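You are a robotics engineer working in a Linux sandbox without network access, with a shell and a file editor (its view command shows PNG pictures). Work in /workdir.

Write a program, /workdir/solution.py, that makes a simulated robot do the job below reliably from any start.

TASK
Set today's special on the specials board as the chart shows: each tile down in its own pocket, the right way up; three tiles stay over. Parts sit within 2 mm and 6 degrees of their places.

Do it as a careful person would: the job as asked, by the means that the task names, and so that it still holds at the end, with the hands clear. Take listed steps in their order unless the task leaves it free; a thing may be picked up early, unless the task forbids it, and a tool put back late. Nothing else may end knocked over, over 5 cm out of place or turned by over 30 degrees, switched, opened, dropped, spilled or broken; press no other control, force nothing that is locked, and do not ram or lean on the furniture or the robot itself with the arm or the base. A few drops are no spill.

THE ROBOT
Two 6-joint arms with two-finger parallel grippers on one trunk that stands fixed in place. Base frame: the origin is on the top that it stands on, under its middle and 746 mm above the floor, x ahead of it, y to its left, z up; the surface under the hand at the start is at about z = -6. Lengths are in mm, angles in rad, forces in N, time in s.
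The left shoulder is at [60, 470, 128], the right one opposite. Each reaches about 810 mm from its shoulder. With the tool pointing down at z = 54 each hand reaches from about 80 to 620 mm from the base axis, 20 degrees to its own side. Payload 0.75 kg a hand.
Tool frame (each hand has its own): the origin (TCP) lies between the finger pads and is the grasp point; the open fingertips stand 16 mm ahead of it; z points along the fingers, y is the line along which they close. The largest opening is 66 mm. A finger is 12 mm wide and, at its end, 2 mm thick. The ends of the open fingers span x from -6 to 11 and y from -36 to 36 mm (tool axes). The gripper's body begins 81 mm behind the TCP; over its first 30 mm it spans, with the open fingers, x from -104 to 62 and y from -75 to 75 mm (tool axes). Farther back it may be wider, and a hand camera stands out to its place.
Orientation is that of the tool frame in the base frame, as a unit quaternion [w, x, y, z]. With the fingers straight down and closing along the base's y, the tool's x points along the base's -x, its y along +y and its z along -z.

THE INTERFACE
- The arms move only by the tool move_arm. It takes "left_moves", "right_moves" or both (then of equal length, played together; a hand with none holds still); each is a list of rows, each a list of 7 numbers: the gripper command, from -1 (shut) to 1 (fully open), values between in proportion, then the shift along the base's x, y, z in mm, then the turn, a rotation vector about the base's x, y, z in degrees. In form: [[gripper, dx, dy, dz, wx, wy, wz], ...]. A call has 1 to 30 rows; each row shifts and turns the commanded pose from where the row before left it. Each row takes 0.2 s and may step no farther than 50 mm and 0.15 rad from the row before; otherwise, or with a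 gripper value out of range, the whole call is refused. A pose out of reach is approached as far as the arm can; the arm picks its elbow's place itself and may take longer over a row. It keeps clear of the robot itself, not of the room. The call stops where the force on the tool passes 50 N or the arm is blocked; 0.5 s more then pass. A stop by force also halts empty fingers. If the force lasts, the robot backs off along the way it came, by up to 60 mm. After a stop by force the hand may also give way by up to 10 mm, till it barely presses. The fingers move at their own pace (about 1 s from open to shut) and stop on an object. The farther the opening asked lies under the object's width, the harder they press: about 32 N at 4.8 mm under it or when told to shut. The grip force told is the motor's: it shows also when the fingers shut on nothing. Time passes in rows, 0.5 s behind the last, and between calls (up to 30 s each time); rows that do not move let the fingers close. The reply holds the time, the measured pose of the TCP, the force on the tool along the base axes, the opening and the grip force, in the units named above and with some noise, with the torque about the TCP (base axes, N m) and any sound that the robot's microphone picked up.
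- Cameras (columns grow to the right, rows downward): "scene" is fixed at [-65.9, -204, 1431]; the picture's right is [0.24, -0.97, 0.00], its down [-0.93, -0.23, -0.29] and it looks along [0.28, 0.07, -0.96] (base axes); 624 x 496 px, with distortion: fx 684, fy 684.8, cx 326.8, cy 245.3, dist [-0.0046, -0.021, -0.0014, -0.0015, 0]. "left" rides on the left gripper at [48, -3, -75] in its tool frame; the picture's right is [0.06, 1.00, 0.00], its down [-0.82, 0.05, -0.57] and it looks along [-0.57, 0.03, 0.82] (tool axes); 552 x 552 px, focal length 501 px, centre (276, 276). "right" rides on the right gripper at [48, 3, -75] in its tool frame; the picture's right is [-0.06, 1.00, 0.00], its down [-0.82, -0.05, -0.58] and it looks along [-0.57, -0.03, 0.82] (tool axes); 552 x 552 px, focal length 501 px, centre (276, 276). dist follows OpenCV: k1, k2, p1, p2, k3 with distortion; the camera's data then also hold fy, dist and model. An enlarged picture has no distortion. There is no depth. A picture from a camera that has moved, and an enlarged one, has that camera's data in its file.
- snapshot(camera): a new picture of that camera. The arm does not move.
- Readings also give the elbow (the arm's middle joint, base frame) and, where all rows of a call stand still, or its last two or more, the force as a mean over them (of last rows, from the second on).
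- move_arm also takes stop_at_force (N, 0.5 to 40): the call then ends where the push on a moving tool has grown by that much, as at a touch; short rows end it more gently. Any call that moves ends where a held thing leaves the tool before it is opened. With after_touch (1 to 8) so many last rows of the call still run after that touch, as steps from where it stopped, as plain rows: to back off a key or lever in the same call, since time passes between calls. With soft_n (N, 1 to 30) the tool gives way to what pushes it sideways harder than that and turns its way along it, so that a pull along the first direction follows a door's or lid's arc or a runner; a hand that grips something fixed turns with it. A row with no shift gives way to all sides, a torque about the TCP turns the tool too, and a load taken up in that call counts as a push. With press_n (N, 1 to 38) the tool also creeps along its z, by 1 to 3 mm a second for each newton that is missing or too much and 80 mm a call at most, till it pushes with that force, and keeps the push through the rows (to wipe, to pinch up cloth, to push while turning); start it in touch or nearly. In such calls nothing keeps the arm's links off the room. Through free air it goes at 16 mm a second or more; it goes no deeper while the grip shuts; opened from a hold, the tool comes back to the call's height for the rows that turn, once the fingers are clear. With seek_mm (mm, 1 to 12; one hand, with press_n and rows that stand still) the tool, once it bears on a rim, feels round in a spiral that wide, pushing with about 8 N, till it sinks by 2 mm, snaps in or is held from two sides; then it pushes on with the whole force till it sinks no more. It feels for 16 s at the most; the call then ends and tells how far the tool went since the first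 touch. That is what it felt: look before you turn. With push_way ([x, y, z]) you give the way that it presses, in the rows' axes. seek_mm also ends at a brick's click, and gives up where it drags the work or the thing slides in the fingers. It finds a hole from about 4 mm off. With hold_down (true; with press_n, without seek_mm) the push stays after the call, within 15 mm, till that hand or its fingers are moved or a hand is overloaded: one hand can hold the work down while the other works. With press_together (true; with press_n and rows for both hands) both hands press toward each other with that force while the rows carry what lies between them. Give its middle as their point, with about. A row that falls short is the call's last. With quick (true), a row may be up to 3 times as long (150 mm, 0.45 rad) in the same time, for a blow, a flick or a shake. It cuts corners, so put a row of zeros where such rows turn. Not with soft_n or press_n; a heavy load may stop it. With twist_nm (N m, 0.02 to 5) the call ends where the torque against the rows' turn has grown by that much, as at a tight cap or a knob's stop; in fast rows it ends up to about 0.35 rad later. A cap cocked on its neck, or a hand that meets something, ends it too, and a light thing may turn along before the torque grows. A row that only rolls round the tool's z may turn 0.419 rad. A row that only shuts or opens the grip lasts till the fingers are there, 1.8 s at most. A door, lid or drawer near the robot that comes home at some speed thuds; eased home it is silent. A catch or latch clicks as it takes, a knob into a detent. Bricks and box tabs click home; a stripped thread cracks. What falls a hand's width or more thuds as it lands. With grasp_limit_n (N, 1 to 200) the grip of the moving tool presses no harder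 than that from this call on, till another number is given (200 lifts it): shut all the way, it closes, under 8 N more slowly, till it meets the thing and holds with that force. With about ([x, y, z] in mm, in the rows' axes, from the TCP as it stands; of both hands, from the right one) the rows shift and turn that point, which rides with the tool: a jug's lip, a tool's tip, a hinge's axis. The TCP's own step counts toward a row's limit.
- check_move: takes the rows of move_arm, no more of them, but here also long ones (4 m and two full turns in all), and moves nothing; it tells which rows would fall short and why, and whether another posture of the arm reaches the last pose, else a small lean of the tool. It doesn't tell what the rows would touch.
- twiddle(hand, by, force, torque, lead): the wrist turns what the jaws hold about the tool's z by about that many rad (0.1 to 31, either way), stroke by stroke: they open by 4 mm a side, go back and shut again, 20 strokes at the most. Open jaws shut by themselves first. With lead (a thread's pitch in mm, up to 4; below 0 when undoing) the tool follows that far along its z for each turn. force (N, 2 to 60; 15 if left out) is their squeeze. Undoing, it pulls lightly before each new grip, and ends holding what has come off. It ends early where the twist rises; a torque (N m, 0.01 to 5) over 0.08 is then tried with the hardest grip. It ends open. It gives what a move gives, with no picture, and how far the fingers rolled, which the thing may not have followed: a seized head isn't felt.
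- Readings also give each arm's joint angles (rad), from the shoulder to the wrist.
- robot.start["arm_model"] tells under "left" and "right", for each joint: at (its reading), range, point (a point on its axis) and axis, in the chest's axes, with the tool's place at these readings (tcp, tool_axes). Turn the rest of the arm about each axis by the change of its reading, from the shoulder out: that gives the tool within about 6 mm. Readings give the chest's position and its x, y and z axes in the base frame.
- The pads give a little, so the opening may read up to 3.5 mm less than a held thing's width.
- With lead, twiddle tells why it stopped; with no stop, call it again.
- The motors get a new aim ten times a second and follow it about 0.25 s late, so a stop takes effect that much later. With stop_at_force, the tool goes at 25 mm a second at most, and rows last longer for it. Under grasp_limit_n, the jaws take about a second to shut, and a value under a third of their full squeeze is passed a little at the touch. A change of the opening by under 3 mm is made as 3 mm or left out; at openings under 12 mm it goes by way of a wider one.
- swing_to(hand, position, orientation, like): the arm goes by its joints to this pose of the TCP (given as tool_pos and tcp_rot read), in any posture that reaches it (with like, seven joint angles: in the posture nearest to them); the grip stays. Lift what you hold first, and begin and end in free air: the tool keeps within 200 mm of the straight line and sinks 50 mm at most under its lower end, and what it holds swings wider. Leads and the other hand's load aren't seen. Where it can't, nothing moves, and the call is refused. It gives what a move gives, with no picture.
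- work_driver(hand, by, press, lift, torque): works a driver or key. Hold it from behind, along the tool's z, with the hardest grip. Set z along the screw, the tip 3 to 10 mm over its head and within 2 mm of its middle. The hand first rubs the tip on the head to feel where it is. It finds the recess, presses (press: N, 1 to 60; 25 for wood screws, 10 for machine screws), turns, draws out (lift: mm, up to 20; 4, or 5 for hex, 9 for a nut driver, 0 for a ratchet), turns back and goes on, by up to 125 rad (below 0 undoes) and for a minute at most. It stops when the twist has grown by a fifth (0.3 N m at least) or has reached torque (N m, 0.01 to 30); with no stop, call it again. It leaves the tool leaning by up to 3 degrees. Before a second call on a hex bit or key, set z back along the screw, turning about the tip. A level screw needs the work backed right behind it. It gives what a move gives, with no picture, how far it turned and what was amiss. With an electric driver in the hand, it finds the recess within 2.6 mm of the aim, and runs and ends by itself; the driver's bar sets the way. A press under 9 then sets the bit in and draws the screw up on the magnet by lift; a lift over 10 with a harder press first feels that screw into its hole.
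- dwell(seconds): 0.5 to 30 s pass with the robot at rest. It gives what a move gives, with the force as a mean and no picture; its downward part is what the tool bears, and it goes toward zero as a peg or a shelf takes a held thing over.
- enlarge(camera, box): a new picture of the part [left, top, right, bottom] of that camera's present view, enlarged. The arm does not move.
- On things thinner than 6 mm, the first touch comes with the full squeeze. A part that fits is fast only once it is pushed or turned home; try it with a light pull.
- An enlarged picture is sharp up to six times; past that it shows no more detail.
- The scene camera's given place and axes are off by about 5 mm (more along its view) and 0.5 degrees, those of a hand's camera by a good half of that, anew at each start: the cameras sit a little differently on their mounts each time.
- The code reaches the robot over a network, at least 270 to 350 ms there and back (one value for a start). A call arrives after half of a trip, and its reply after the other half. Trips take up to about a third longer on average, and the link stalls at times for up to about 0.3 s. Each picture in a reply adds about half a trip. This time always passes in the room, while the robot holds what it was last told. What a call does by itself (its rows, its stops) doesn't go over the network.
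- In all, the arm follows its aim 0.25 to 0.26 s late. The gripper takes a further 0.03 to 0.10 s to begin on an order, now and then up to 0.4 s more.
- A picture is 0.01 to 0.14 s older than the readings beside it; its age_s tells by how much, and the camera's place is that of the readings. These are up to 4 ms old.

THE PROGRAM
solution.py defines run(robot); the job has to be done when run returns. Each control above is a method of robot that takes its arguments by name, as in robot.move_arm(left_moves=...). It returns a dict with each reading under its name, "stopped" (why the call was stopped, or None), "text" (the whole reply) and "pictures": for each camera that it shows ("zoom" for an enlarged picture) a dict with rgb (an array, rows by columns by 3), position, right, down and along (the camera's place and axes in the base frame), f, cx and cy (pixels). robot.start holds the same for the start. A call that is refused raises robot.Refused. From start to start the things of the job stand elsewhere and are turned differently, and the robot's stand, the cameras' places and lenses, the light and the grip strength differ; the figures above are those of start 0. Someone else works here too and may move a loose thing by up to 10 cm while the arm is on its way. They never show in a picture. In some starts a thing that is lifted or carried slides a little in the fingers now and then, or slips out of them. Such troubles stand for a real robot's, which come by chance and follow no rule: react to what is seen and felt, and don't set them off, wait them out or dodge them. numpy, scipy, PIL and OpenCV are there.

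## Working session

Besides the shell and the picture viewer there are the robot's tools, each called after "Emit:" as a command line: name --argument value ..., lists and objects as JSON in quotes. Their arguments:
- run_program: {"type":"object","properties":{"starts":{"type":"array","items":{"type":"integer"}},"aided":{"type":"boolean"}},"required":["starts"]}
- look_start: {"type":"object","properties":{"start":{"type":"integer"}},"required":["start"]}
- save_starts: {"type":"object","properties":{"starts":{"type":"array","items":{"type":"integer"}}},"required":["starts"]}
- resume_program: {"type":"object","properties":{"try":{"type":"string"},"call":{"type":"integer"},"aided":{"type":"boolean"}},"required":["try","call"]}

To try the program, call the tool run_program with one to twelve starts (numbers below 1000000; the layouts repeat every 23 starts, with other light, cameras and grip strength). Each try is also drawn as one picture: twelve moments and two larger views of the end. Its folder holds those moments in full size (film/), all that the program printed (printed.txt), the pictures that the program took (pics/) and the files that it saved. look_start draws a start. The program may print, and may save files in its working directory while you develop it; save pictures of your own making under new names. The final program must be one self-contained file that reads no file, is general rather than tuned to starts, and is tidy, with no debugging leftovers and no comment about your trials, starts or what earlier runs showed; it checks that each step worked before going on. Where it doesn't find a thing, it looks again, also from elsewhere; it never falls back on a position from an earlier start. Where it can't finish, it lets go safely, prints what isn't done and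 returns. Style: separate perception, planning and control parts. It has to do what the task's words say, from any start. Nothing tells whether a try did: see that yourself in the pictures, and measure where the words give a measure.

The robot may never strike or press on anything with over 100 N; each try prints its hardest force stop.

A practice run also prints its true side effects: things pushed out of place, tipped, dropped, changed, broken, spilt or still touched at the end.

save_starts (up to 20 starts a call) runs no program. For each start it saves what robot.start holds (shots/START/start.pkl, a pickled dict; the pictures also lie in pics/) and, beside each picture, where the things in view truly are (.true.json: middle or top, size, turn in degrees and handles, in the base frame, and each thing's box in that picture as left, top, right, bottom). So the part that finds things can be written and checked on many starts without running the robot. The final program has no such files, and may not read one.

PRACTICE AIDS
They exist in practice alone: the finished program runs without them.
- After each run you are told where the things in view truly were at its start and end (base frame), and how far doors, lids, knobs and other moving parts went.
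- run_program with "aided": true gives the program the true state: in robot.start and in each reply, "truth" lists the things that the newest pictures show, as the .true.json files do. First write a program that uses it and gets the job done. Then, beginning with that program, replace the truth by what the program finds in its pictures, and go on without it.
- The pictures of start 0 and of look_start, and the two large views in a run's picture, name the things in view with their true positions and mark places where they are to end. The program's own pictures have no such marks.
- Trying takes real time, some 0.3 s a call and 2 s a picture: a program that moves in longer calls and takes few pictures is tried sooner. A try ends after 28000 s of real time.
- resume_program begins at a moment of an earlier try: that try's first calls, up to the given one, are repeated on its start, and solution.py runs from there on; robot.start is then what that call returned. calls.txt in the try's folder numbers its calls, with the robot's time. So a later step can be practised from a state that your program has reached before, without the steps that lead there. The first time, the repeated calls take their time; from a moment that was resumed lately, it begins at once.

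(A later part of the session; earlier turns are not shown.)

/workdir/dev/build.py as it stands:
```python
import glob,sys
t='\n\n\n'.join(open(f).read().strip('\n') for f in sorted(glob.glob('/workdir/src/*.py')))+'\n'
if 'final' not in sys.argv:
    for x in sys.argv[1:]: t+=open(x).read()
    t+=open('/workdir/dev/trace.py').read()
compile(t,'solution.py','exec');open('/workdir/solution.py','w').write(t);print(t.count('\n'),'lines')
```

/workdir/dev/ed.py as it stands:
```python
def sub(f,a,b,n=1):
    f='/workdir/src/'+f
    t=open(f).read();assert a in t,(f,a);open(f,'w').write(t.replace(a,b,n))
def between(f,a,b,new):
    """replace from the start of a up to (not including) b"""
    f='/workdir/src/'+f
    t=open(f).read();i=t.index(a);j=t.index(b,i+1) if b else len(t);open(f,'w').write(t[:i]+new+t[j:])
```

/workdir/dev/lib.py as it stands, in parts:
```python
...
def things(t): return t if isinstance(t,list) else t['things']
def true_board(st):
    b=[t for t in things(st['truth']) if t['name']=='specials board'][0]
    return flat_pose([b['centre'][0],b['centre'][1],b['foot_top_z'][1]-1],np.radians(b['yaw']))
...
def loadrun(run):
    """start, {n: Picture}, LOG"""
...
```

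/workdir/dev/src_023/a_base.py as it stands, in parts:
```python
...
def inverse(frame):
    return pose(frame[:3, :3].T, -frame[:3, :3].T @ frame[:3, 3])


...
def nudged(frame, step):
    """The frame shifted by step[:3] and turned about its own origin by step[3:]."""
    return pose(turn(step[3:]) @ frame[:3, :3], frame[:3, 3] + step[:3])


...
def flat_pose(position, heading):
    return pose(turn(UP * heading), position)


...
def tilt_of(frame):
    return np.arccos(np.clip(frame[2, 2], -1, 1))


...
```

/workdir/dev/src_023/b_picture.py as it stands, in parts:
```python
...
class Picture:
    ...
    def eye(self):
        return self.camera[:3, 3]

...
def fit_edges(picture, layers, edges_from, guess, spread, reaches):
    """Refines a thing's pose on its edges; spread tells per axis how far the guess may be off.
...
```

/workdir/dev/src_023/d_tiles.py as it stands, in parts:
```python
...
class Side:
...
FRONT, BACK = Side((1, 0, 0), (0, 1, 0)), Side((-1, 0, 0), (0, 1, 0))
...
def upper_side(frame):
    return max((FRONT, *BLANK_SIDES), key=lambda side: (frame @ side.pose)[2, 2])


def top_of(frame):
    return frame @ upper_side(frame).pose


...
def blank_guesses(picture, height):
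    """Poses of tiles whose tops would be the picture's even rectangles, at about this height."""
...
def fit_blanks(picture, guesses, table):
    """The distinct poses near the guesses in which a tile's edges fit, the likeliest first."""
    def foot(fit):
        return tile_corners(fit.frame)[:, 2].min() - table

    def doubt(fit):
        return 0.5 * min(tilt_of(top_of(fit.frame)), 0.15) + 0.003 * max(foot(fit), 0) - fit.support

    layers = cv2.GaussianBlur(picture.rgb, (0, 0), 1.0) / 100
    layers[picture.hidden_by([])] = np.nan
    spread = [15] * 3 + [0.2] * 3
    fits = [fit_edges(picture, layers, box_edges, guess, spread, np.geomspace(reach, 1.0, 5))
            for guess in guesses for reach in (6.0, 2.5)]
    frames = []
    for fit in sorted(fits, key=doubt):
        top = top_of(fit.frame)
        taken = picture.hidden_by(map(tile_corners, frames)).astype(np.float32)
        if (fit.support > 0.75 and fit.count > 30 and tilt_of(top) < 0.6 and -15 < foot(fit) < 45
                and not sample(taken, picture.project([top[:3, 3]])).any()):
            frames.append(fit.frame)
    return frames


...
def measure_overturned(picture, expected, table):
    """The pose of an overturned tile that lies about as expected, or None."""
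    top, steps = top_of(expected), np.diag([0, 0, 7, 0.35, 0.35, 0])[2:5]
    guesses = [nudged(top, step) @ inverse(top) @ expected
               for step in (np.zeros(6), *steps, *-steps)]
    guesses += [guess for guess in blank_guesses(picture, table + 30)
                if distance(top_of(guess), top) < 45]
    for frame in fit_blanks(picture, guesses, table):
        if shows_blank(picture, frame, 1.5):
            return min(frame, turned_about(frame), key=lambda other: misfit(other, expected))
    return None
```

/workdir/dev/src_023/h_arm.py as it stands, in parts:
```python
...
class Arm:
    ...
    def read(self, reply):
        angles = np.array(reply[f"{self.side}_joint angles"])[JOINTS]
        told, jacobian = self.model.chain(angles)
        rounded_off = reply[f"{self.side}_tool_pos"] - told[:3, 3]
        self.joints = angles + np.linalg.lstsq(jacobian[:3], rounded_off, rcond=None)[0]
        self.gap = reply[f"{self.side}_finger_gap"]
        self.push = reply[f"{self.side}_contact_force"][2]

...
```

View /workdir/view/a.png

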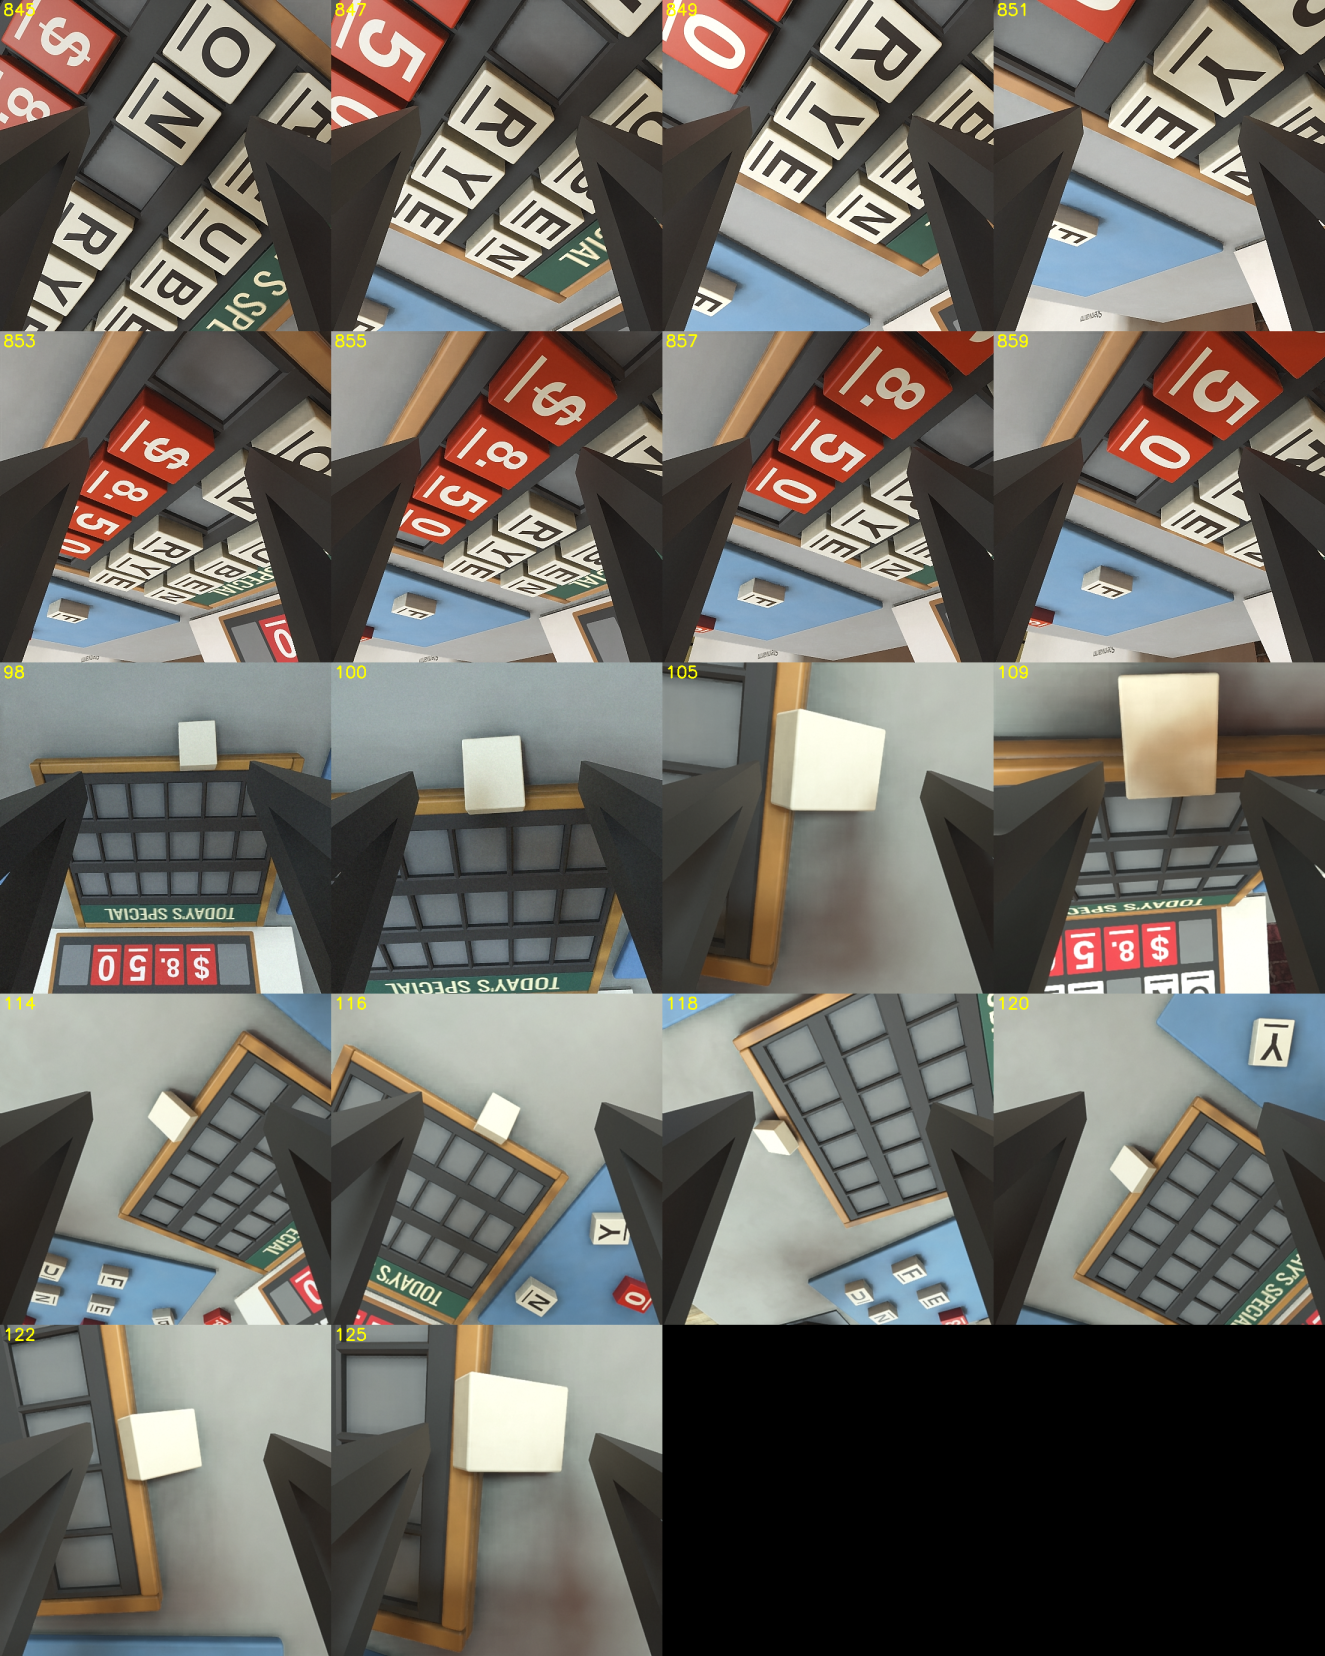

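```bash
cd /workdir && cat dev/lib.py | head -60; cat dev/t_blank2.py; cat dev/t_blank.py
```

```text
import glob,pickle,sys,time
sys.path.insert(0,'/workdir/dev')
for f in sorted(glob.glob('/workdir/src/*.py')): exec(compile(open(f).read(),f,'exec'))
from kin import Kin
np.set_printoptions(suppress=True,linewidth=200,precision=2)
def dec(p):
    p=dict(p)
    if p['rgb'].ndim<3: p['rgb']=cv2.imdecode(p['rgb'],1)
    return p
def load(s,run='005'):
    st,LOG=pickle.load(open(f'/workdir/runs/{run}_start{s}/log.pkl','rb'))
    out=[]
    for n,tag,kw,r,qc,last in LOG:
        if r['pictures']: out.append(dict(tag=tag,cam=kw['camera'],data=dec(list(r['pictures'].values())[0]),read=last,truth=r.get('truth'),qc=qc))
    return st,out
def things(t): return t if isinstance(t,list) else t['things']
def true_board(st):
    b=[t for t in things(st['truth']) if t['name']=='specials board'][0]
    return flat_pose([b['centre'][0],b['centre'][1],b['foot_top_z'][1]-1],np.radians(b['yaw']))
def sheet(ims,name,n=3,s=1.0):
    h=max(i.shape[0] for i in ims);w=max(i.shape[1] for i in ims)
    ims=[cv2.copyMakeBorder(np.clip(i if i.ndim==3 else np.dstack([i]*3),0,255).astype(np.uint8),0,h-i.shape[0],0,w-i.shape[1],0) for i in ims]
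    while len(ims)%n: ims.append(ims[0]*0)
    im=np.vstack([np.hstack(ims[i:i+n]) for i in range(0,len(ims),n)])
    cv2.imwrite('/workdir/view/'+name,cv2.resize(im,None,fx=s,fy=s,interpolation=cv2.INTER_AREA)[:,:,::-1])
def dots(im,px,c=(255,255,0),r=1):
    for p in px:
        if np.all(abs(p)<5000): cv2.circle(im,(int(round(p[0])),int(round(p[1]))),r,c,-1)
    return im
def loadrun(run):
    """start, {n: Picture}, LOG"""
    st,LOG=pickle.load(open(f'/workdir/runs/{run}/log.pkl','rb'))
    F=sorted((int(f.split('/')[-1].split('_')[0]),f) for f in glob.glob(f'/workdir/runs/{run}/pics/*.png'));F=[f for n,f in F if n>0]
    E=[e for e in LOG if e['reply']['pictures']]
    class D(dict):
        def __getitem__(s,n):
            e,f=dict.__getitem__(s,n);d=dict(list(e['reply']['pictures'].values())[0]);d['rgb']=cv2.imread(f)[:,:,::-1];p=Picture(d)
            if 'cam' in e:p.camera,p.fingers,p.tool=e['cam']
            return p
    if len(E)!=len(F):print('pictures',len(E),'files',len(F))
    return st,D({e['n']:(e,f) for e,f in zip(E,F)}),LOG
TXT=['REUBEN','ON RYE',' $850 ']
def chart_of(P):
    for n in P:
        e=dict.__getitem__(P,n)[0]
        if n>25 and (c:=read_chart(P[n])):
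            nm={g:TXT[k[0]][k[1]] for k,g in c.cells.items()};nm[None]='?';return c,nm
exec(open('/workdir/dev/lib.py').read())
out=pickle.load(open('/workdir/dev/blanks2.pkl','rb'))[::2];ims=[];E=[];t0=time.time();miss=Counter()
for run,n,prev,cur,t,p,tab in out:
    p.rgb=p.rgb.astype(np.float32);p.grey=cv2.cvtColor(p.rgb,cv2.COLOR_RGB2GRAY)
    side=[s for s in BLANK_SIDES if s.size[2]==prev[0]][0];ex=flat_pose(prev[1],np.radians(prev[2]))@inverse(side.pose)
    f=measure_overturned(p,ex,tab);bad=f is None
    if f is not None and t: E.append(np.r_[apply(f,[0,0,-8.5])-t['centre'],np.degrees(tilt_of(f))-t['tilt']]);bad=abs(E[-1][:3]).max()>8 or abs(E[-1][3])>9
    miss[run[-2:],'miss' if f is None else 'bad' if bad else 'ok']+=1
    if bad:
        im=p.rgb.copy();c=prev[1];s=int(45*p.scale_at(c))
        if f is not None:dots(im,p.project(apply(f,np.array([e[0] for e in box_edges(apply(inverse(f),p.eye))]))),(0,255,0),2)
        im=cv2.resize(cv2.getRectSubPix(im,(2*s,2*s),tuple(p.project(np.array([c]))[0])),(160,160),interpolation=cv2.INTER_AREA).astype(np.uint8);cv2.putText(im,f'{run[-2:]} {n}',(2,14),0,.45,(255,255,0),1);ims.append(im)
print(sorted(miss.items()),np.percentile(abs(np.array(E)),[50,90],axis=0),(time.time()-t0)/len(out))
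sheet(ims[::len(ims)//24+1],'a.png',8,1)
exec(open('/workdir/dev/lib.py').read())
out=pickle.load(open('/workdir/dev/blanks.pkl','rb'));R={};ims=[]
cen=lambda f:apply(f,[0,0,-8.5]);hit=tot=0;t0=time.time()
def crop(p,c,txt,f=None):
    im=p.rgb.copy()
    if f is not None:dots(im,p.project(apply(f,np.array([e[0] for e in box_edges(apply(inverse(f),p.eye))]))),(0,255,0))
    s=int(45*p.scale_at(np.array(c)));im=cv2.resize(cv2.getRectSubPix(im,(2*s,2*s),tuple(p.project(np.array([c]))[0])),(160,160)).astype(np.uint8);cv2.putText(im,txt,(2,14),0,.45,(255,255,0),1);ims.append(im)
if len(sys.argv)==1:
  for run,n,T in out:
    if run not in R:R[run]=loadrun(run)
    st,P,_=R[run];p=P[n];tab=true_board(st)[2,3]-20;F=find_overturned(p,tab);s=''
    for t in T:
        tot+=1;m=[f for f in F if np.linalg.norm(cen(f)-t[1])<15]
        if m: hit+=1;s+=f' d{t[3]} {(cen(m[0])-t[1]).round()} t{np.degrees(tilt_of(m[0])):.0f}/{t[2]} h{upper_side(m[0]).size[2]:.0f}';F=[f for f in F if f is not m[0]]
        else: s+=' MISS';crop(p,t[1],f'{run[-2:]} {n}')
    for f in F: crop(p,cen(f),f'X {n}',f)
    print(n,s,'extra'*len(F),end=' | ')
  print(hit,tot,(time.time()-t0)/len(out))
else:
  for run in sys.argv[1:]:
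    st,P,_=loadrun(run);l=[l for l in open(f'/workdir/runs/{run}/trace.txt') if ' calibrate ' in l][-1].split('[')[2].split(']');W=World(flat_pose(np.array(l[0].split(),float),np.radians(float(l[1].split()[0][1:]))));tab=W.table
    for n in P:
        p=P[n]
        if not p.fingers or p.eye[2]-tab<140: continue
        tot+=1
        for f in find_overturned(p,tab):
            z=top_of(f)[2,3]-tab;print(round(z),'b' if W.over_board(f) else 'T',round(tile_corners(f)[:,2].min()-tab),end=' | ')
            if W.over_board(f) and tile_corners(f)[:,2].min()<tab+7: continue
            hit+=1;crop(p,cen(f),f'{run[-3:]} {n} z{z:.0f}',f)
  print(hit,tot,(time.time()-t0)/tot)
if ims:sheet(ims[:32],'a.png',8,1)
```

```bash
cd /workdir && cat > dev/t_blank3.py <<'EOF'
exec(open('/workdir/dev/lib.py').read())
st,P,LOG=loadrun('023_start9221');tab=true_board(st)[2,3]-20
T=[t for e in LOG[97:125] for t in things(e['reply'].get('truth') or []) if 'tile' in t['name'] and np.hypot(t['centre'][0]-270,t['centre'][1]-11)<30]
print(T[0])
ex=flat_pose([268.6,11.8,21.4],np.radians(89))@inverse(BACK.pose);s=''
for n in P:
    if 99<n<435:
        p=P[n]
        if p.fingers and np.linalg.norm(p.eye-ex[:3,3])<220:
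            f=measure_overturned(p,ex,tab)
            s+=f'{n}:'+('- ' if f is None else f'{top_of(f)[:3,3].round()}t{np.degrees(tilt_of(top_of(f))):.0f}#{upper_side(f).size[2]:.0f} ')
print(s)
EOF
python dev/t_blank3.py; python dev/t_blank2.py
```

```text
{'name': 'letter tile', 'centre': [279.0, 14.0, 17.0], 'size': [34.0, 42.0, 17.0], 'yaw': 89.0, 'tilt': 139, 'foot_top_z': [-3.0, 37.0]}
100:[267.  11.  26.]t7#17 105:- 109:[266.  11.  25.]t32#17 122:[271.  12.  32.]t17#17 125:- 137:[274.  11.  25.]t17#17 139:- 155:[289.  11.  30.]t8#42 158:- 163:- 171:- 173:[272.  11.  23.]t10#17 176:- 183:- 185:[273.  12.  32.]t2#17 188:- 195:- 197:[272.  11.  23.]t9#17 201:- 218:- 220:[271.  11.  20.]t19#17 224:[267.  11.  24.]t34#17 228:[270.  12.  24.]t24#17 246:[289.  11.  27.]t7#42 249:- 267:[288.  11.  28.]t9#42 270:[272.  12.  25.]t20#17 275:[270.  12.  26.]t26#17 280:[268.  12.  23.]t31#17 285:- 290:- 298:- 300:[272.  11.  23.]t10#17 304:[269.  10.  24.]t24#17 311:- 313:[272.  11.  23.]t10#17 316:- 332:- 334:[271.  11.  29.]t19#17 337:- 352:[268.  12.  23.]t32#17 356:[268.  12.  23.]t34#17 372:[268.  11.  23.]t29#17 375:[272.  11.  25.]t20#17 379:[269.  12.  24.]t28#17 384:[270.  11.  20.]t25#17 402:- 404:[272.  11.  23.]t9#17 409:- 428:[274.  11.  25.]t17#17 430:[272.  11.  23.]t9#17 433:[273.  11.  23.]t17#17 
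[(('00', 'ok'), 27), (('04', 'bad'), 1), (('04', 'miss'), 2), (('04', 'ok'), 39), (('08', 'ok'), 37), (('13', 'miss'), 1), (('13', 'ok'), 46), (('17', 'bad'), 20), (('17', 'miss'), 13), (('17', 'ok'), 16), (('21', 'bad'), 1), (('21', 'ok'), 52)] [[3.68 1.51 2.34 0.85]
 [6.07 4.91 4.95 4.42]] 0.35296265003727934
```

```bash
cd /workdir && cat > /tmp/w4.py <<'EOF'
exec(open('/workdir/dev/ed.py').read())
f='d_tiles.py'
sub(f,'''    spread = [15] * 3 + [0.2] * 3
    fits = [fit_edges(picture, layers, box_edges''','''    spread = [15] * 3 + [0.2] * 3
    fits = [fit_edges(picture, layers, box_edges''')
sub(f,'''        if (fit.support > 0.75 and fit.count > 30 and tilt_of(top) < 0.6 and -15 < foot(fit) < 45
''','''        if (fit.support > 0.75 and fit.count > 30 and tilt_of(top) < 0.8 and -15 < foot(fit) < 45
''')
sub(f,'for step in (np.zeros(6), *steps, *-steps)]','for step in (np.zeros(6), *steps, *-steps, *2*steps[1:], *-2*steps[1:])]')
EOF
python /tmp/w4.py; python dev/t_blank3.py & python dev/t_blank2.py; wait
```

```text
{'name': 'letter tile', 'centre': [279.0, 14.0, 17.0], 'size': [34.0, 42.0, 17.0], 'yaw': 89.0, 'tilt': 139, 'foot_top_z': [-3.0, 37.0]}
100:[267.  12.  22.]t40#17 105:[267.  12.  22.]t40#17 109:[267.  11.  23.]t37#17 122:[267.  11.  23.]t40#17 125:[267.  12.  23.]t40#17 137:[267.  11.  22.]t41#17 139:[267.  12.  23.]t40#17 155:[289.  11.  30.]t8#42 158:[267.  12.  23.]t41#17 163:[267.  11.  23.]t41#17 171:[267.  12.  23.]t40#17 173:[267.  12.  22.]t39#17 176:[267.  12.  23.]t41#17 183:[267.  11.  22.]t40#17 185:[267.  11.  22.]t40#17 188:[267.  12.  23.]t41#17 195:[267.  11.  23.]t41#17 197:[267.  11.  22.]t40#17 201:[267.  11.  22.]t40#17 218:[267.  12.  22.]t40#17 220:[267.  11.  22.]t40#17 224:[267.  12.  23.]t40#17 228:[267.  12.  22.]t40#17 246:[289.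  11.  27.]t7#42 249:- 267:[266.  11.  22.]t41#17 270:[267.  12.  22.]t41#17 275:[268.  12.  23.]t40#17 280:[267.  12.  23.]t39#17 285:[268.  12.  22.]t40#17 290:[267.  12.  23.]t38#17 298:[267.  11.  23.]t40#17 300:[267.  12.  22.]t40#17 304:[267.  12.  23.]t40#17 311:[267.  11.  23.]t41#17 313:[267.  11.  22.]t40#17 316:[267.  12.  22.]t40#17 332:[267.  12.  23.]t40#17 334:[267.  11.  22.]t40#17 337:[267.  12.  23.]t41#17 352:[268.  12.  23.]t32#17 356:[267.  12.  23.]t40#17 372:[268.  11.  23.]t29#17 375:[267.  12.  23.]t41#17 379:[267.  11.  23.]t39#17 384:[267.  11.  22.]t40#17 402:[267.  12.  24.]t37#17 404:[267.  11.  22.]t40#17 409:[267.  12.  22.]t41#17 428:[267.  12.  23.]t41#17 430:[267.  12.  23.]t41#17 433:[267.  12.  23.]t41#17 
[(('00', 'ok'), 27), (('04', 'bad'), 1), (('04', 'miss'), 2), (('04', 'ok'), 39), (('08', 'ok'), 37), (('13', 'miss'), 1), (('13', 'ok'), 46), (('17', 'bad'), 18), (('17', 'miss'), 8), (('17', 'ok'), 23), (('21', 'bad'), 1), (('21', 'ok'), 52)] [[3.6  1.56 2.16 0.89]
 [6.05 4.94 4.53 4.79]] 0.44898607029634363
```

```bash
cd /workdir && cat > /tmp/w5.py <<'EOF'
exec(open('/workdir/dev/ed.py').read())
f='d_tiles.py'
between(f,'    top, steps = top_of(expected), np.diag','    guesses += [guess for guess in blank_guesses(picture, table + 30)\n','''    top, (up, *slants) = top_of(expected), np.eye(6)[2:5]
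    steps = [up * height for height in (0, 7, -7)]
    steps += [slant * angle for slant in slants for angle in (0.35, -0.35, 0.7, -0.7)]
    guesses = [nudged(top, step) @ inverse(top) @ expected for step in steps]
''')
EOF
python /tmp/w5.py; ls runs | grep 020; (python dev/t_blank.py 020_start441370 020_start476469 020_start697569 020_start43152 > /tmp/a.txt &  python dev/t_blank.py 020_start874992 020_start142467 020_start759144 020_start873340 > /tmp/b.txt; wait); cat /tmp/a.txt /tmp/b.txt;  python dev/t_blank3.py | tail -1 | cut -c1-300
```

```text
020_start142467
020_start237920
020_start294800
020_start396094
020_start43152
020_start441370
020_start476469
020_start697569
020_start759144
020_start801008
020_start873340
020_start874992
0 305 0.09019931496166791
0 300 0.08564966201782226
100:[267.  12.  22.]t40#17 105:[267.  12.  22.]t40#17 109:[267.  11.  23.]t37#17 122:[267.  11.  23.]t40#17 125:[267.  12.  23.]t40#17 137:[267.  11.  22.]t41#17 139:[267.  12.  23.]t40#17 155:[289.  11.  30.]t8#42 158:[267.  12.  23.]t41#17 163:[267.  11.  23.]t41#17 171:[267.  12.  23.]t40#17 173:
```

```bash
cd /workdir && python dev/build.py dev/inject.py
```

```text
2157 lines
```

Emit:
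run_program --starts '[6900,6903,6907,6909,4612,4620]' --aided true

```text
start 6900: the program ran to its end; ended at 1143 s after 738 calls; force stops 0; side effects: none; picture: runs/024_start6900/film.png
truly, at the start (base frame, mm): specials board middle [370.0, -24.0, 4.0], turned -88.0 degrees; letter tile middle [258.0, 358.0, 12.0], turned 150.0 degrees; letter tile middle [449.0, 288.0, 12.0], turned -94.0 degrees; letter tile middle [294.0, -235.0, 12.0], turned -6.0 degrees; letter tile middle [531.0, -346.0, 12.0], turned -26.0 degrees; letter tile middle [322.0, 178.0, 12.0], turned -128.0 degrees; letter tile middle [415.0, 201.0, 12.0], turned 35.0 degrees; letter tile middle [177.0, 252.0, 8.0], turned 30.0 degrees; letter tile middle [300.0, -329.0, 12.0], turned -98.0 degrees; letter tile middle [580.0, -435.0, 8.0], turned 55.0 degrees; letter tile middle [194.0, 145.0, 8.0], turned 63.0 degrees; letter tile middle [392.0, -313.0, 12.0], turned -89.0 degrees; price tile middle [312.0, -501.0, 2.0], turned 32.0 degrees; price tile middle [538.0, -267.0, 12.0], turned -29.0 degrees; price tile middle [454.0, 353.0, 12.0], turned -78.0 degrees; price tile middle [354.0, 297.0, 12.0], turned -172.0 degrees
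truly, at the end (base frame, mm): specials board middle [373.0, -23.0, 4.0], turned -89.0 degrees; letter tile middle [412.0, 78.0, 17.0], turned -89.0 degrees; letter tile middle [413.0, 38.0, 17.0], turned -89.0 degrees; letter tile middle [414.0, -2.0, 17.0], turned -89.0 degrees; letter tile middle [415.0, -43.0, 17.0], turned -89.0 degrees; letter tile middle [355.0, -123.0, 17.0], turned -89.0 degrees; letter tile middle [351.0, 37.0, 17.0], turned -89.0 degrees; letter tile middle [351.0, 76.0, 17.0], turned -89.0 degrees; letter tile middle [417.0, -122.0, 17.0], turned -89.0 degrees; letter tile middle [354.0, -44.0, 17.0], turned -89.0 degrees; letter tile middle [354.0, -84.0, 17.0], turned -89.0 degrees; letter tile middle [416.0, -83.0, 17.0], turned -89.0 degrees; price tile middle [289.0, 35.0, 17.0], turned -89.0 degrees; price tile middle [290.0, -4.0, 17.0], turned -89.0 degrees; price tile middle [292.0, -44.0, 17.0], turned -89.0 degrees; price tile middle [291.0, -85.0, 17.0], turned -89.0 degrees
The board is set as the chart shows.

start 6903: the program ran to its end; ended at 1326 s after 861 calls; force stops 0; side effects: none; picture: runs/024_start6903/film.png
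truly, at the start (base frame, mm): specials board middle [351.0, -23.0, 2.0], turned -100.0 degrees; letter tile middle [320.0, 475.0, 5.0], turned -9.0 degrees; letter tile middle [439.0, 330.0, 10.0], turned 124.0 degrees; letter tile middle [265.0, -251.0, 10.0], turned -10.0 degrees; letter tile middle [470.0, -364.0, 10.0], turned -176.0 degrees; letter tile middle [401.0, 214.0, 10.0], turned -129.0 degrees; letter tile middle [566.0, 303.0, 0.0], turned -164.0 degrees; letter tile middle [282.0, 315.0, 10.0], turned -93.0 degrees; letter tile middle [203.0, -318.0, 10.0], turned 84.0 degrees; letter tile middle [434.0, -511.0, 0.0], turned 18.0 degrees; letter tile middle [318.0, 227.0, 10.0], turned -55.0 degrees; letter tile middle [357.0, -336.0, 10.0], turned -93.0 degrees; price tile middle [262.0, -495.0, 0.0], turned 90.0 degrees; price tile middle [420.0, -243.0, 10.0], turned -121.0 degrees; price tile middle [516.0, 369.0, 10.0], turned -76.0 degrees; price tile middle [377.0, 319.0, 10.0], turned -170.0 degrees
truly, at the end (base frame, mm): specials board middle [351.0, -24.0, 2.0], turned -100.0 degrees; letter tile middle [327.0, -40.0, 15.0], turned -100.0 degrees; letter tile middle [314.0, -120.0, 15.0], turned -100.0 degrees; letter tile middle [395.0, -11.0, 15.0], turned -100.0 degrees; letter tile middle [389.0, -51.0, 15.0], turned -100.0 degrees; letter tile middle [403.0, 28.0, 15.0], turned -100.0 degrees; letter tile middle [341.0, 38.0, 15.0], turned -100.0 degrees; letter tile middle [348.0, 78.0, 15.0], turned -100.0 degrees; letter tile middle [375.0, -130.0, 15.0], turned -100.0 degrees; letter tile middle [410.0, 67.0, 15.0], turned -100.0 degrees; letter tile middle [321.0, -80.0, 15.0], turned -100.0 degrees; letter tile middle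 [382.0, -90.0, 15.0], turned -100.0 degrees; price tile middle [281.0, 48.0, 15.0], turned -100.0 degrees; price tile middle [273.0, 9.0, 15.0], turned -100.0 degrees; price tile middle [267.0, -30.0, 15.0], turned -101.0 degrees; price tile middle [260.0, -69.0, 15.0], turned -100.0 degrees
The board is set as the chart shows.

start 6907: the program ran to its end; ended at 1363 s after 866 calls; force stops 0; side effects: none; picture: runs/024_start6907/film.png
truly, at the start (base frame, mm): specials board middle [382.0, 18.0, 9.0], turned -95.0 degrees; letter tile middle [348.0, 525.0, 17.0], turned -83.0 degrees; letter tile middle [544.0, 297.0, 7.0], turned -14.0 degrees; letter tile middle [225.0, -179.0, 17.0], turned -17.0 degrees; letter tile middle [314.0, 273.0, 17.0], turned -80.0 degrees; letter tile middle [436.0, 267.0, 17.0], turned -146.0 degrees; letter tile middle [225.0, -281.0, 17.0], turned -72.0 degrees; letter tile middle [421.0, -430.0, 17.0], turned -29.0 degrees; letter tile middle [231.0, 340.0, 17.0], turned -109.0 degrees; letter tile middle [306.0, -274.0, 17.0], turned -100.0 degrees; price tile middle [236.0, -431.0, 7.0], turned -8.0 degrees; price tile middle [380.0, -253.0, 17.0], turned 68.0 degrees; price tile middle [570.0, 445.0, 13.0], turned 165.0 degrees; price tile middle [377.0, 391.0, 17.0], turned 175.0 degrees; spare letter tile middle [320.0, -186.0, 17.0], turned -98.0 degrees; tile board middle [306.0, -274.0, 4.0], turned -99.0 degrees
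truly, at the end (base frame, mm): specials board middle [383.0, 17.0, 9.0], turned -95.0 degrees; letter tile middle [433.0, 114.0, 22.0], turned -95.0 degrees; letter tile middle [420.0, -46.0, 22.0], turned -94.0 degrees; letter tile middle [427.0, 34.0, 22.0], turned -95.0 degrees; letter tile middle [423.0, -6.0, 22.0], turned -95.0 degrees; letter tile middle [430.0, 74.0, 22.0], turned -95.0 degrees; letter tile middle [369.0, 78.0, 22.0], turned -95.0 degrees; letter tile middle [371.0, 119.0, 22.0], turned -95.0 degrees; letter tile middle [416.0, -86.0, 22.0], turned -95.0 degrees; letter tile middle [361.0, -2.0, 22.0], turned -95.0 degrees; letter tile middle [357.0, -41.0, 22.0], turned -95.0 degrees; letter tile middle [355.0, -81.0, 22.0], turned -95.0 degrees; price tile middle [307.0, 84.0, 22.0], turned -95.0 degrees; price tile middle [303.0, 44.0, 22.0], turned -95.0 degrees; price tile middle [299.0, 4.0, 22.0], turned -95.0 degrees; price tile middle [296.0, -35.0, 22.0], turned -95.0 degrees
The board is set as the chart shows.

start 6909: the program ran to its end; ended at 1337 s after 860 calls; force stops 0; side effects: none; picture: runs/024_start6909/film.png
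truly, at the start (base frame, mm): specials board middle [395.0, -17.0, 9.0], turned -88.0 degrees; letter tile middle [257.0, 464.0, 17.0], turned -134.0 degrees; letter tile middle [521.0, 380.0, 7.0], turned 142.0 degrees; letter tile middle [240.0, -291.0, 17.0], turned -1.0 degrees; letter tile middle [422.0, -369.0, 17.0], turned -131.0 degrees; letter tile middle [380.0, 230.0, 17.0], turned 101.0 degrees; letter tile middle [403.0, 297.0, 17.0], turned -110.0 degrees; letter tile middle [172.0, -384.0, 13.0], turned 72.0 degrees; letter tile middle [484.0, -457.0, 17.0], turned -85.0 degrees; letter tile middle [264.0, 236.0, 17.0], turned 2.0 degrees; letter tile middle [344.0, -360.0, 17.0], turned -84.0 degrees; price tile middle [211.0, -511.0, 17.0], turned -155.0 degrees; price tile middle [408.0, -290.0, 17.0], turned -108.0 degrees; price tile middle [515.0, 449.0, 12.0], turned -34.0 degrees; price tile middle [332.0, 332.0, 17.0], turned -173.0 degrees; spare letter tile middle [334.0, -272.0, 17.0], turned -83.0 degrees
truly, at the end (base frame, mm): specials board middle [396.0, -17.0, 9.0], turned -88.0 degrees; letter tile middle [434.0, 84.0, 22.0], turned -88.0 degrees; letter tile middle [379.0, -118.0, 22.0], turned -88.0 degrees; letter tile middle [437.0, 5.0, 22.0], turned -88.0 degrees; letter tile middle [439.0, -36.0, 22.0], turned -88.0 degrees; letter tile middle [435.0, 45.0, 22.0], turned -88.0 degrees; letter tile middle [442.0, -116.0, 22.0], turned -88.0 degrees; letter tile middle [372.0, 82.0, 22.0], turned -88.0 degrees; letter tile middle [374.0, 42.0, 22.0], turned -88.0 degrees; letter tile middle [377.0, -37.0, 22.0], turned -88.0 degrees; letter tile middle [377.0, -78.0, 22.0], turned -88.0 degrees; letter tile middle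 [440.0, -76.0, 22.0], turned -88.0 degrees; price tile middle [312.0, 40.0, 22.0], turned -88.0 degrees; price tile middle [313.0, 0.0, 22.0], turned -88.0 degrees; price tile middle [315.0, -40.0, 22.0], turned -88.0 degrees; price tile middle [315.0, -80.0, 22.0], turned -88.0 degrees
The board is set as the chart shows.

start 4612: the program ran to its end; ended at 1966 s after 1225 calls; force stops 0; side effects: none; picture: runs/024_start4612/film.png
truly, at the start (base frame, mm): specials board middle [374.0, -28.0, 1.0], turned -85.0 degrees; letter tile middle [254.0, 360.0, 9.0], turned 80.0 degrees; letter tile middle [462.0, 341.0, 9.0], turned 5.0 degrees; letter tile middle [235.0, -313.0, 9.0], turned 1.0 degrees; letter tile middle [507.0, -347.0, 6.0], turned 9.0 degrees; letter tile middle [379.0, 240.0, 9.0], turned -62.0 degrees; letter tile middle [557.0, 221.0, -1.0], turned -125.0 degrees; letter tile middle [241.0, 289.0, 9.0], turned -84.0 degrees; letter tile middle [265.0, -385.0, 9.0], turned -77.0 degrees; letter tile middle [473.0, -425.0, 9.0], turned 124.0 degrees; letter tile middle [286.0, 217.0, 9.0], turned 33.0 degrees; letter tile middle [341.0, -379.0, 9.0], turned -82.0 degrees; price tile middle [280.0, -490.0, 9.0], turned -145.0 degrees; price tile middle [445.0, -225.0, 9.0], turned -21.0 degrees; price tile middle [445.0, 423.0, 9.0], turned 50.0 degrees; price tile middle [334.0, 307.0, 9.0], turned -161.0 degrees
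truly, at the end (base frame, mm): specials board middle [377.0, -41.0, 1.0], turned -86.0 degrees; letter tile middle [358.0, -62.0, 14.0], turned -86.0 degrees; letter tile middle [415.0, 22.0, 14.0], turned -86.0 degrees; letter tile middle [417.0, -18.0, 14.0], turned -86.0 degrees; letter tile middle [420.0, -58.0, 14.0], turned -86.0 degrees; letter tile middle [363.0, -142.0, 14.0], turned -86.0 degrees; letter tile middle [353.0, 18.0, 14.0], turned -86.0 degrees; letter tile middle [351.0, 58.0, 14.0], turned -86.0 degrees; letter tile middle [425.0, -138.0, 14.0], turned -86.0 degrees; letter tile middle [412.0, 62.0, 14.0], turned -86.0 degrees; letter tile middle [361.0, -101.0, 14.0], turned -87.0 degrees; letter tile middle [422.0, -98.0, 14.0], turned -86.0 degrees; price tile middle [291.0, 15.0, 14.0], turned -86.0 degrees; price tile middle [294.0, -25.0, 14.0], turned -86.0 degrees; price tile middle [296.0, -66.0, 14.0], turned -86.0 degrees; price tile middle [298.0, -106.0, 14.0], turned -86.0 degrees
The board is set as the chart shows.

start 4620: the program ran to its end; ended at 1432 s after 914 calls; force stops 0; side effects: none; picture: runs/024_start4620/film.png
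truly, at the start (base frame, mm): specials board middle [384.0, -58.0, 2.0], turned -85.0 degrees; letter tile middle [245.0, 294.0, 10.0], turned 90.0 degrees; letter tile middle [461.0, 216.0, 10.0], turned 6.0 degrees; letter tile middle [306.0, -285.0, 10.0], turned -1.0 degrees; letter tile middle [499.0, -354.0, 10.0], turned 91.0 degrees; letter tile middle [322.0, 140.0, 10.0], turned -98.0 degrees; letter tile middle [385.0, 170.0, 10.0], turned 66.0 degrees; letter tile middle [161.0, 238.0, 10.0], turned -65.0 degrees; letter tile middle [237.0, -418.0, 4.0], turned -166.0 degrees; letter tile middle [575.0, -437.0, 10.0], turned -53.0 degrees; letter tile middle [188.0, 109.0, 10.0], turned -74.0 degrees; letter tile middle [410.0, -354.0, 10.0], turned -84.0 degrees; price tile middle [328.0, -536.0, 0.0], turned 21.0 degrees; price tile middle [474.0, -278.0, 10.0], turned -72.0 degrees; price tile middle [384.0, 404.0, 10.0], turned 39.0 degrees; price tile middle [310.0, 266.0, 10.0], turned -162.0 degrees
truly, at the end (base frame, mm): specials board middle [384.0, -58.0, 2.0], turned -85.0 degrees; letter tile middle [417.0, 46.0, 15.0], turned -85.0 degrees; letter tile middle [421.0, 5.0, 15.0], turned -85.0 degrees; letter tile middle [424.0, -35.0, 15.0], turned -86.0 degrees; letter tile middle [427.0, -74.0, 15.0], turned -85.0 degrees; letter tile middle [431.0, -114.0, 15.0], turned -85.0 degrees; letter tile middle [359.0, 0.0, 15.0], turned -85.0 degrees; letter tile middle [356.0, 40.0, 15.0], turned -86.0 degrees; letter tile middle [434.0, -154.0, 15.0], turned -86.0 degrees; letter tile middle [366.0, -79.0, 15.0], turned -86.0 degrees; letter tile middle [370.0, -119.0, 15.0], turned -85.0 degrees; letter tile middle [372.0, -159.0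, 15.0], turned -85.0 degrees; price tile middle [298.0, -4.0, 15.0], turned -85.0 degrees; price tile middle [301.0, -45.0, 15.0], turned -86.0 degrees; price tile middle [304.0, -84.0, 15.0], turned -85.0 degrees; price tile middle [307.0, -124.0, 15.0], turned -86.0 degrees
The board is set as the chart shows.
```

```bash
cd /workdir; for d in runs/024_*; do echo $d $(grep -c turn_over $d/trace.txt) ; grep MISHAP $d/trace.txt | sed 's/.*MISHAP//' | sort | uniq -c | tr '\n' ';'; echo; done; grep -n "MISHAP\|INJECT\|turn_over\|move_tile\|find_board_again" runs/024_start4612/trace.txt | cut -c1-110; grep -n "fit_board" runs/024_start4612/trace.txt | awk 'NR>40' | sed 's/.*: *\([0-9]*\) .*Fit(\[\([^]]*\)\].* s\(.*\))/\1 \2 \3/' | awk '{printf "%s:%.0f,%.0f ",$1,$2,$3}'
```

```text
runs/024_start4612 11
      4  a tile has slipped out of the fingers;      9  a tile isn't where it was;      3  made-up slip;      1  the hand is held off its goal;      1  the tile doesn't show in the hand;
runs/024_start4620 5
      2  a tile has slipped out of the fingers;      4  a tile isn't where it was;      1  a tile isn't where it was put;      5  made-up slip;
runs/024_start6900 5
      2  a tile has slipped out of the fingers;      2  a tile isn't where it was;      5  made-up slip;
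runs/024_start6903 2
      1  a tile has slipped out of the fingers;      2  a tile isn't where it was;      6  made-up slip;
runs/024_start6907 5
      3  a tile has slipped out of the fingers;      2  a tile isn't where it was;      4  made-up slip;
runs/024_start6909 3
      1  a tile has slipped out of the fingers;      4  a tile isn't where it was;      6  made-up slip;
61:  52  108.9  move_tile <E [379.8 241.3  13.6] h-62.3 t0.0> (0,4)
98:  93  174.2    INJECT drop 2 8 True [251.3 -49.8  68.9] h94.1 t0.5
99:  93  174.2    MISHAP made-up slip
106:  97  180.5  move_tile <U [ 236.6 -315.3   13.6] h0.9 t0.0> (0,2)
144: 127  218.2  move_tile <$ [ 280.7 -491.8   13.6] h-144.2 t0.0> (2,1)
146: 127  218.2    INJECT tile
156: 132  231.9    MISHAP a tile isn't where it was
175: 144  260.0  move_tile <$ [ 277.3 -490.7   13.6] h-144.5 t0.0> (2,1)
213: 171  293.5  move_tile <E! [ 340.3 -379.9   15.9] h-81.7 t0.5> (0,4)
250: 213  353.6    INJECT drop 8 9 False [397.3 -78.9  72.6] h-85.8 t1.2
251: 214  354.6      MISHAP a tile has slipped out of the fingers
258: 218  363.9  move_tile <8 [ 447.1 -227.7   13.6] h-21.2 t0.0> (2,2)
274: 229  380.2    INJECT board 70 5.703054827574959
278: 231  384.7    find_board_again
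304: 255  414.1  move_tile <N [ 263.1 -384.9   13.6] h-76.8 t0.0> (0,5)
341: 297  471.4    INJECT drop 7 10 True [355.  -76.9  68.6] h94.6 t0.7
342: 297  471.4    MISHAP made-up slip
349: 301  477.2  move_tile <N [314.6 -83.1  22.7] h-177.3 t0.0> (0,5)
387: 329  520.7  move_tile <E! [218.6 -54.1   6.4] h-98.2 t0.6> (1,5)
447: 382  587.5  move_tile <0 [335.5 310.1  13.6] h-161.1 t0.0> (2,4)
463: 398  613.5    INJECT drop 4 20 False [327.7 227.4  71.8] h-145.9 t11.2
464: 399  617.6      MISHAP a tile has slipped out of the fingers
480: 410  647.1  move_tile <0 [337.1 252.5  13.6] h-134.0 t0.0> (2,4)
482: 410  647.1    INJECT tile
492: 416  668.2    MISHAP a tile isn't where it was
499: 420  674.1  move_tile <5 [447.6 425.4  13.6] h50.0 t0.0> (2,3)
537: 448  718.6  move_tile <E [464.2 340.1  13.6] h5.3 t0.0> (0,1)
575: 476  755.3  move_tile <R [254.4 360.6  13.6] h80.1 t0.0> (0,0)
612: 520  819.8    INJECT drop 6 9 True [339.6  34.8  69.1] h-85.1 t0.3
613: 520  819.8    MISHAP made-up slip
620: 524  825.4  turn_over <#17 [366.   17.7  27.9] h82.3 t0.8>
645: 554  866.0  turn_over <#17 [192.6 -40.    7.1] h93.6 t1.0>
670: 582  914.3  turn_over <#34 [196.4 -38.9  24.9] h-129.6 t0.2>
695: 610  959.0  move_tile <R [ 478.6 -426.3   13.6] h124.2 t0.0> (0,0)
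711: 622  976.9    INJECT board 12 4.928412962491494
712: 623  983.1    INJECT drop 17 25 False [427.7 -96.1  73.4] h44.7 t14.6
713: 624  985.6      MISHAP a tile has slipped out of the fingers
720: 629  998.4  move_tile <N [550.6 224.8  13.6] h-125.0 t0.0> (1,1)
734: 645 1022.5    MISHAP the tile doesn't show in the hand
743: 659 1041.8  move_tile <O [239.7 288.2  13.6] h-83.9 t0.0> (1,0)
762: 676 1066.8    find_board_again
788: 692 1086.0  move_tile <N [ 203.2 -131.3    7.9] h141.7 t0.0> (1,1)
804: 706 1113.1    INJECT drop 8 24 False [252.8 -76.5  71.5] h4.9 t4.8
805: 707 1117.2      MISHAP a tile has slipped out of the fingers
827: 723 1163.8  turn_over <#34 [203.2 -70.7  20.4] h113.3 t2.6>
852: 751 1210.1  move_tile <E [357.2 -57.6  22.7] h-81.4 t0.0> (0,4)
876: 779 1242.0    find_board_again
883: 787 1253.9     MISHAP the hand is held off its goal
892: 802 1274.1  move_tile <R! [191.6 -37.5   8. ] h94.8 t1.1> (1,3)
930: 828 1308.6  move_tile <Y! [286.3 216.6  17.1] h33.0 t0.4> (1,4)
968: 863 1362.6  move_tile <0! [335.1 244.6  16.7] h-134.5 t0.7> (2,4)
1015: 907 1416.8  move_tile <N! [ 196.7 -113.4    7.1] h-130.6 t0.7> (1,1)
1053: 941 1464.9  move_tile <R [ 422.8 -137.9   22.7] h-119.8 t0.0> (0,0)
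1064: 945 1473.5    MISHAP a tile isn't where it was
1074: 951 1484.9  turn_over <#17 [ 422.2 -108.6   34.1] h93.2 t11.0>
1085: 956 1492.7    MISHAP a tile isn't where it was
1095: 963 1505.6  turn_over <#17 [ 424.  -104.    36.8] h94.5 t7.2>
1106: 967 1515.5    MISHAP a tile isn't where it was
1116: 973 1526.5  turn_over <#17 [ 422.8 -107.7   38.2] h93.5 t6.1>
1127: 978 1536.7    MISHAP a tile isn't where it was
1137: 984 1547.9  turn_over <#17 [ 422.6 -107.3   36.8] h93.8 t2.8>
1148: 989 1555.2    MISHAP a tile isn't where it was
1158: 995 1567.6  turn_over <#17 [ 422.9 -106.9   38.9] h93.8 t2.4>
1169:1004 1596.5    MISHAP a tile isn't where it was
1173:1006 1600.9  move_tile <E [411.6  35.8  22.7] h-85.5 t0.0> (0,4)
1184:1012 1616.8    MISHAP a tile isn't where it was
1197:1021 1638.9  turn_over <#34 [ 423.5 -100.1   43.9] h94.2 t4.2>
1226:1051 1683.7  turn_over <#34 [194.6 -52.1  25.8] h92.8 t1.0>
1251:1077 1721.1  move_tile <R! [196.1 -50.9   6.9] h-86.7 t1.2> (0,0)
1289:1108 1766.8  move_tile <E! [191.8  50.9  10.9] h-132.0 t0.8> (0,4)
1392:1193 1919.1  move_tile <B [ 510.1 -349.9   13.5] h9.3 t0.0> (0,3)
35:375,-29 35:375,-28 35:374,-29 35:375,-28 35:375,-29 38:365,-26 113:375,-29 117:375,-29 123:375,-29 127:375,-29 160:375,-28 163:375,-28 167:375,-28 171:375,-28 231:434,-67 233:375,-29 235:375,-28 241:375,-28 251:375,-28 255:375,-28 316:375,-29 320:375,-29 325:375,-29 329:375,-29 367:375,-29 372:375,-29 378:375,-30 382:374,-30 434:375,-29 437:375,-28 444:375,-29 448:375,-29 462:375,-27 468:375,-27 472:375,-27 476:375,-27 676:379,-39 678:375,-28 680:374,-28 683:375,-27 688:374,-27 692:375,-28 764:375,-29 779:376,-29 782:378,-42 784:378,-42 816:377,-42 819:377,-42 824:377,-42 828:377,-42 844:378,-41 851:377,-41 859:377,-41 863:377,-41 878:377,-41 881:377,-42 890:377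,-42 892:377,-41 903:377,-41 907:377,-42 922:378,-42 927:378,-42 937:378,-42 941:378,-42 1094:378,-41 1097:378,-41 1104:378,-41 1108:377,-41 1125:377,-41 1129:377,-42 1133:378,-42 1137:378,-42 1207:377,-42 1214:377,-42 1219:377,-42 1223:377,-42 
```

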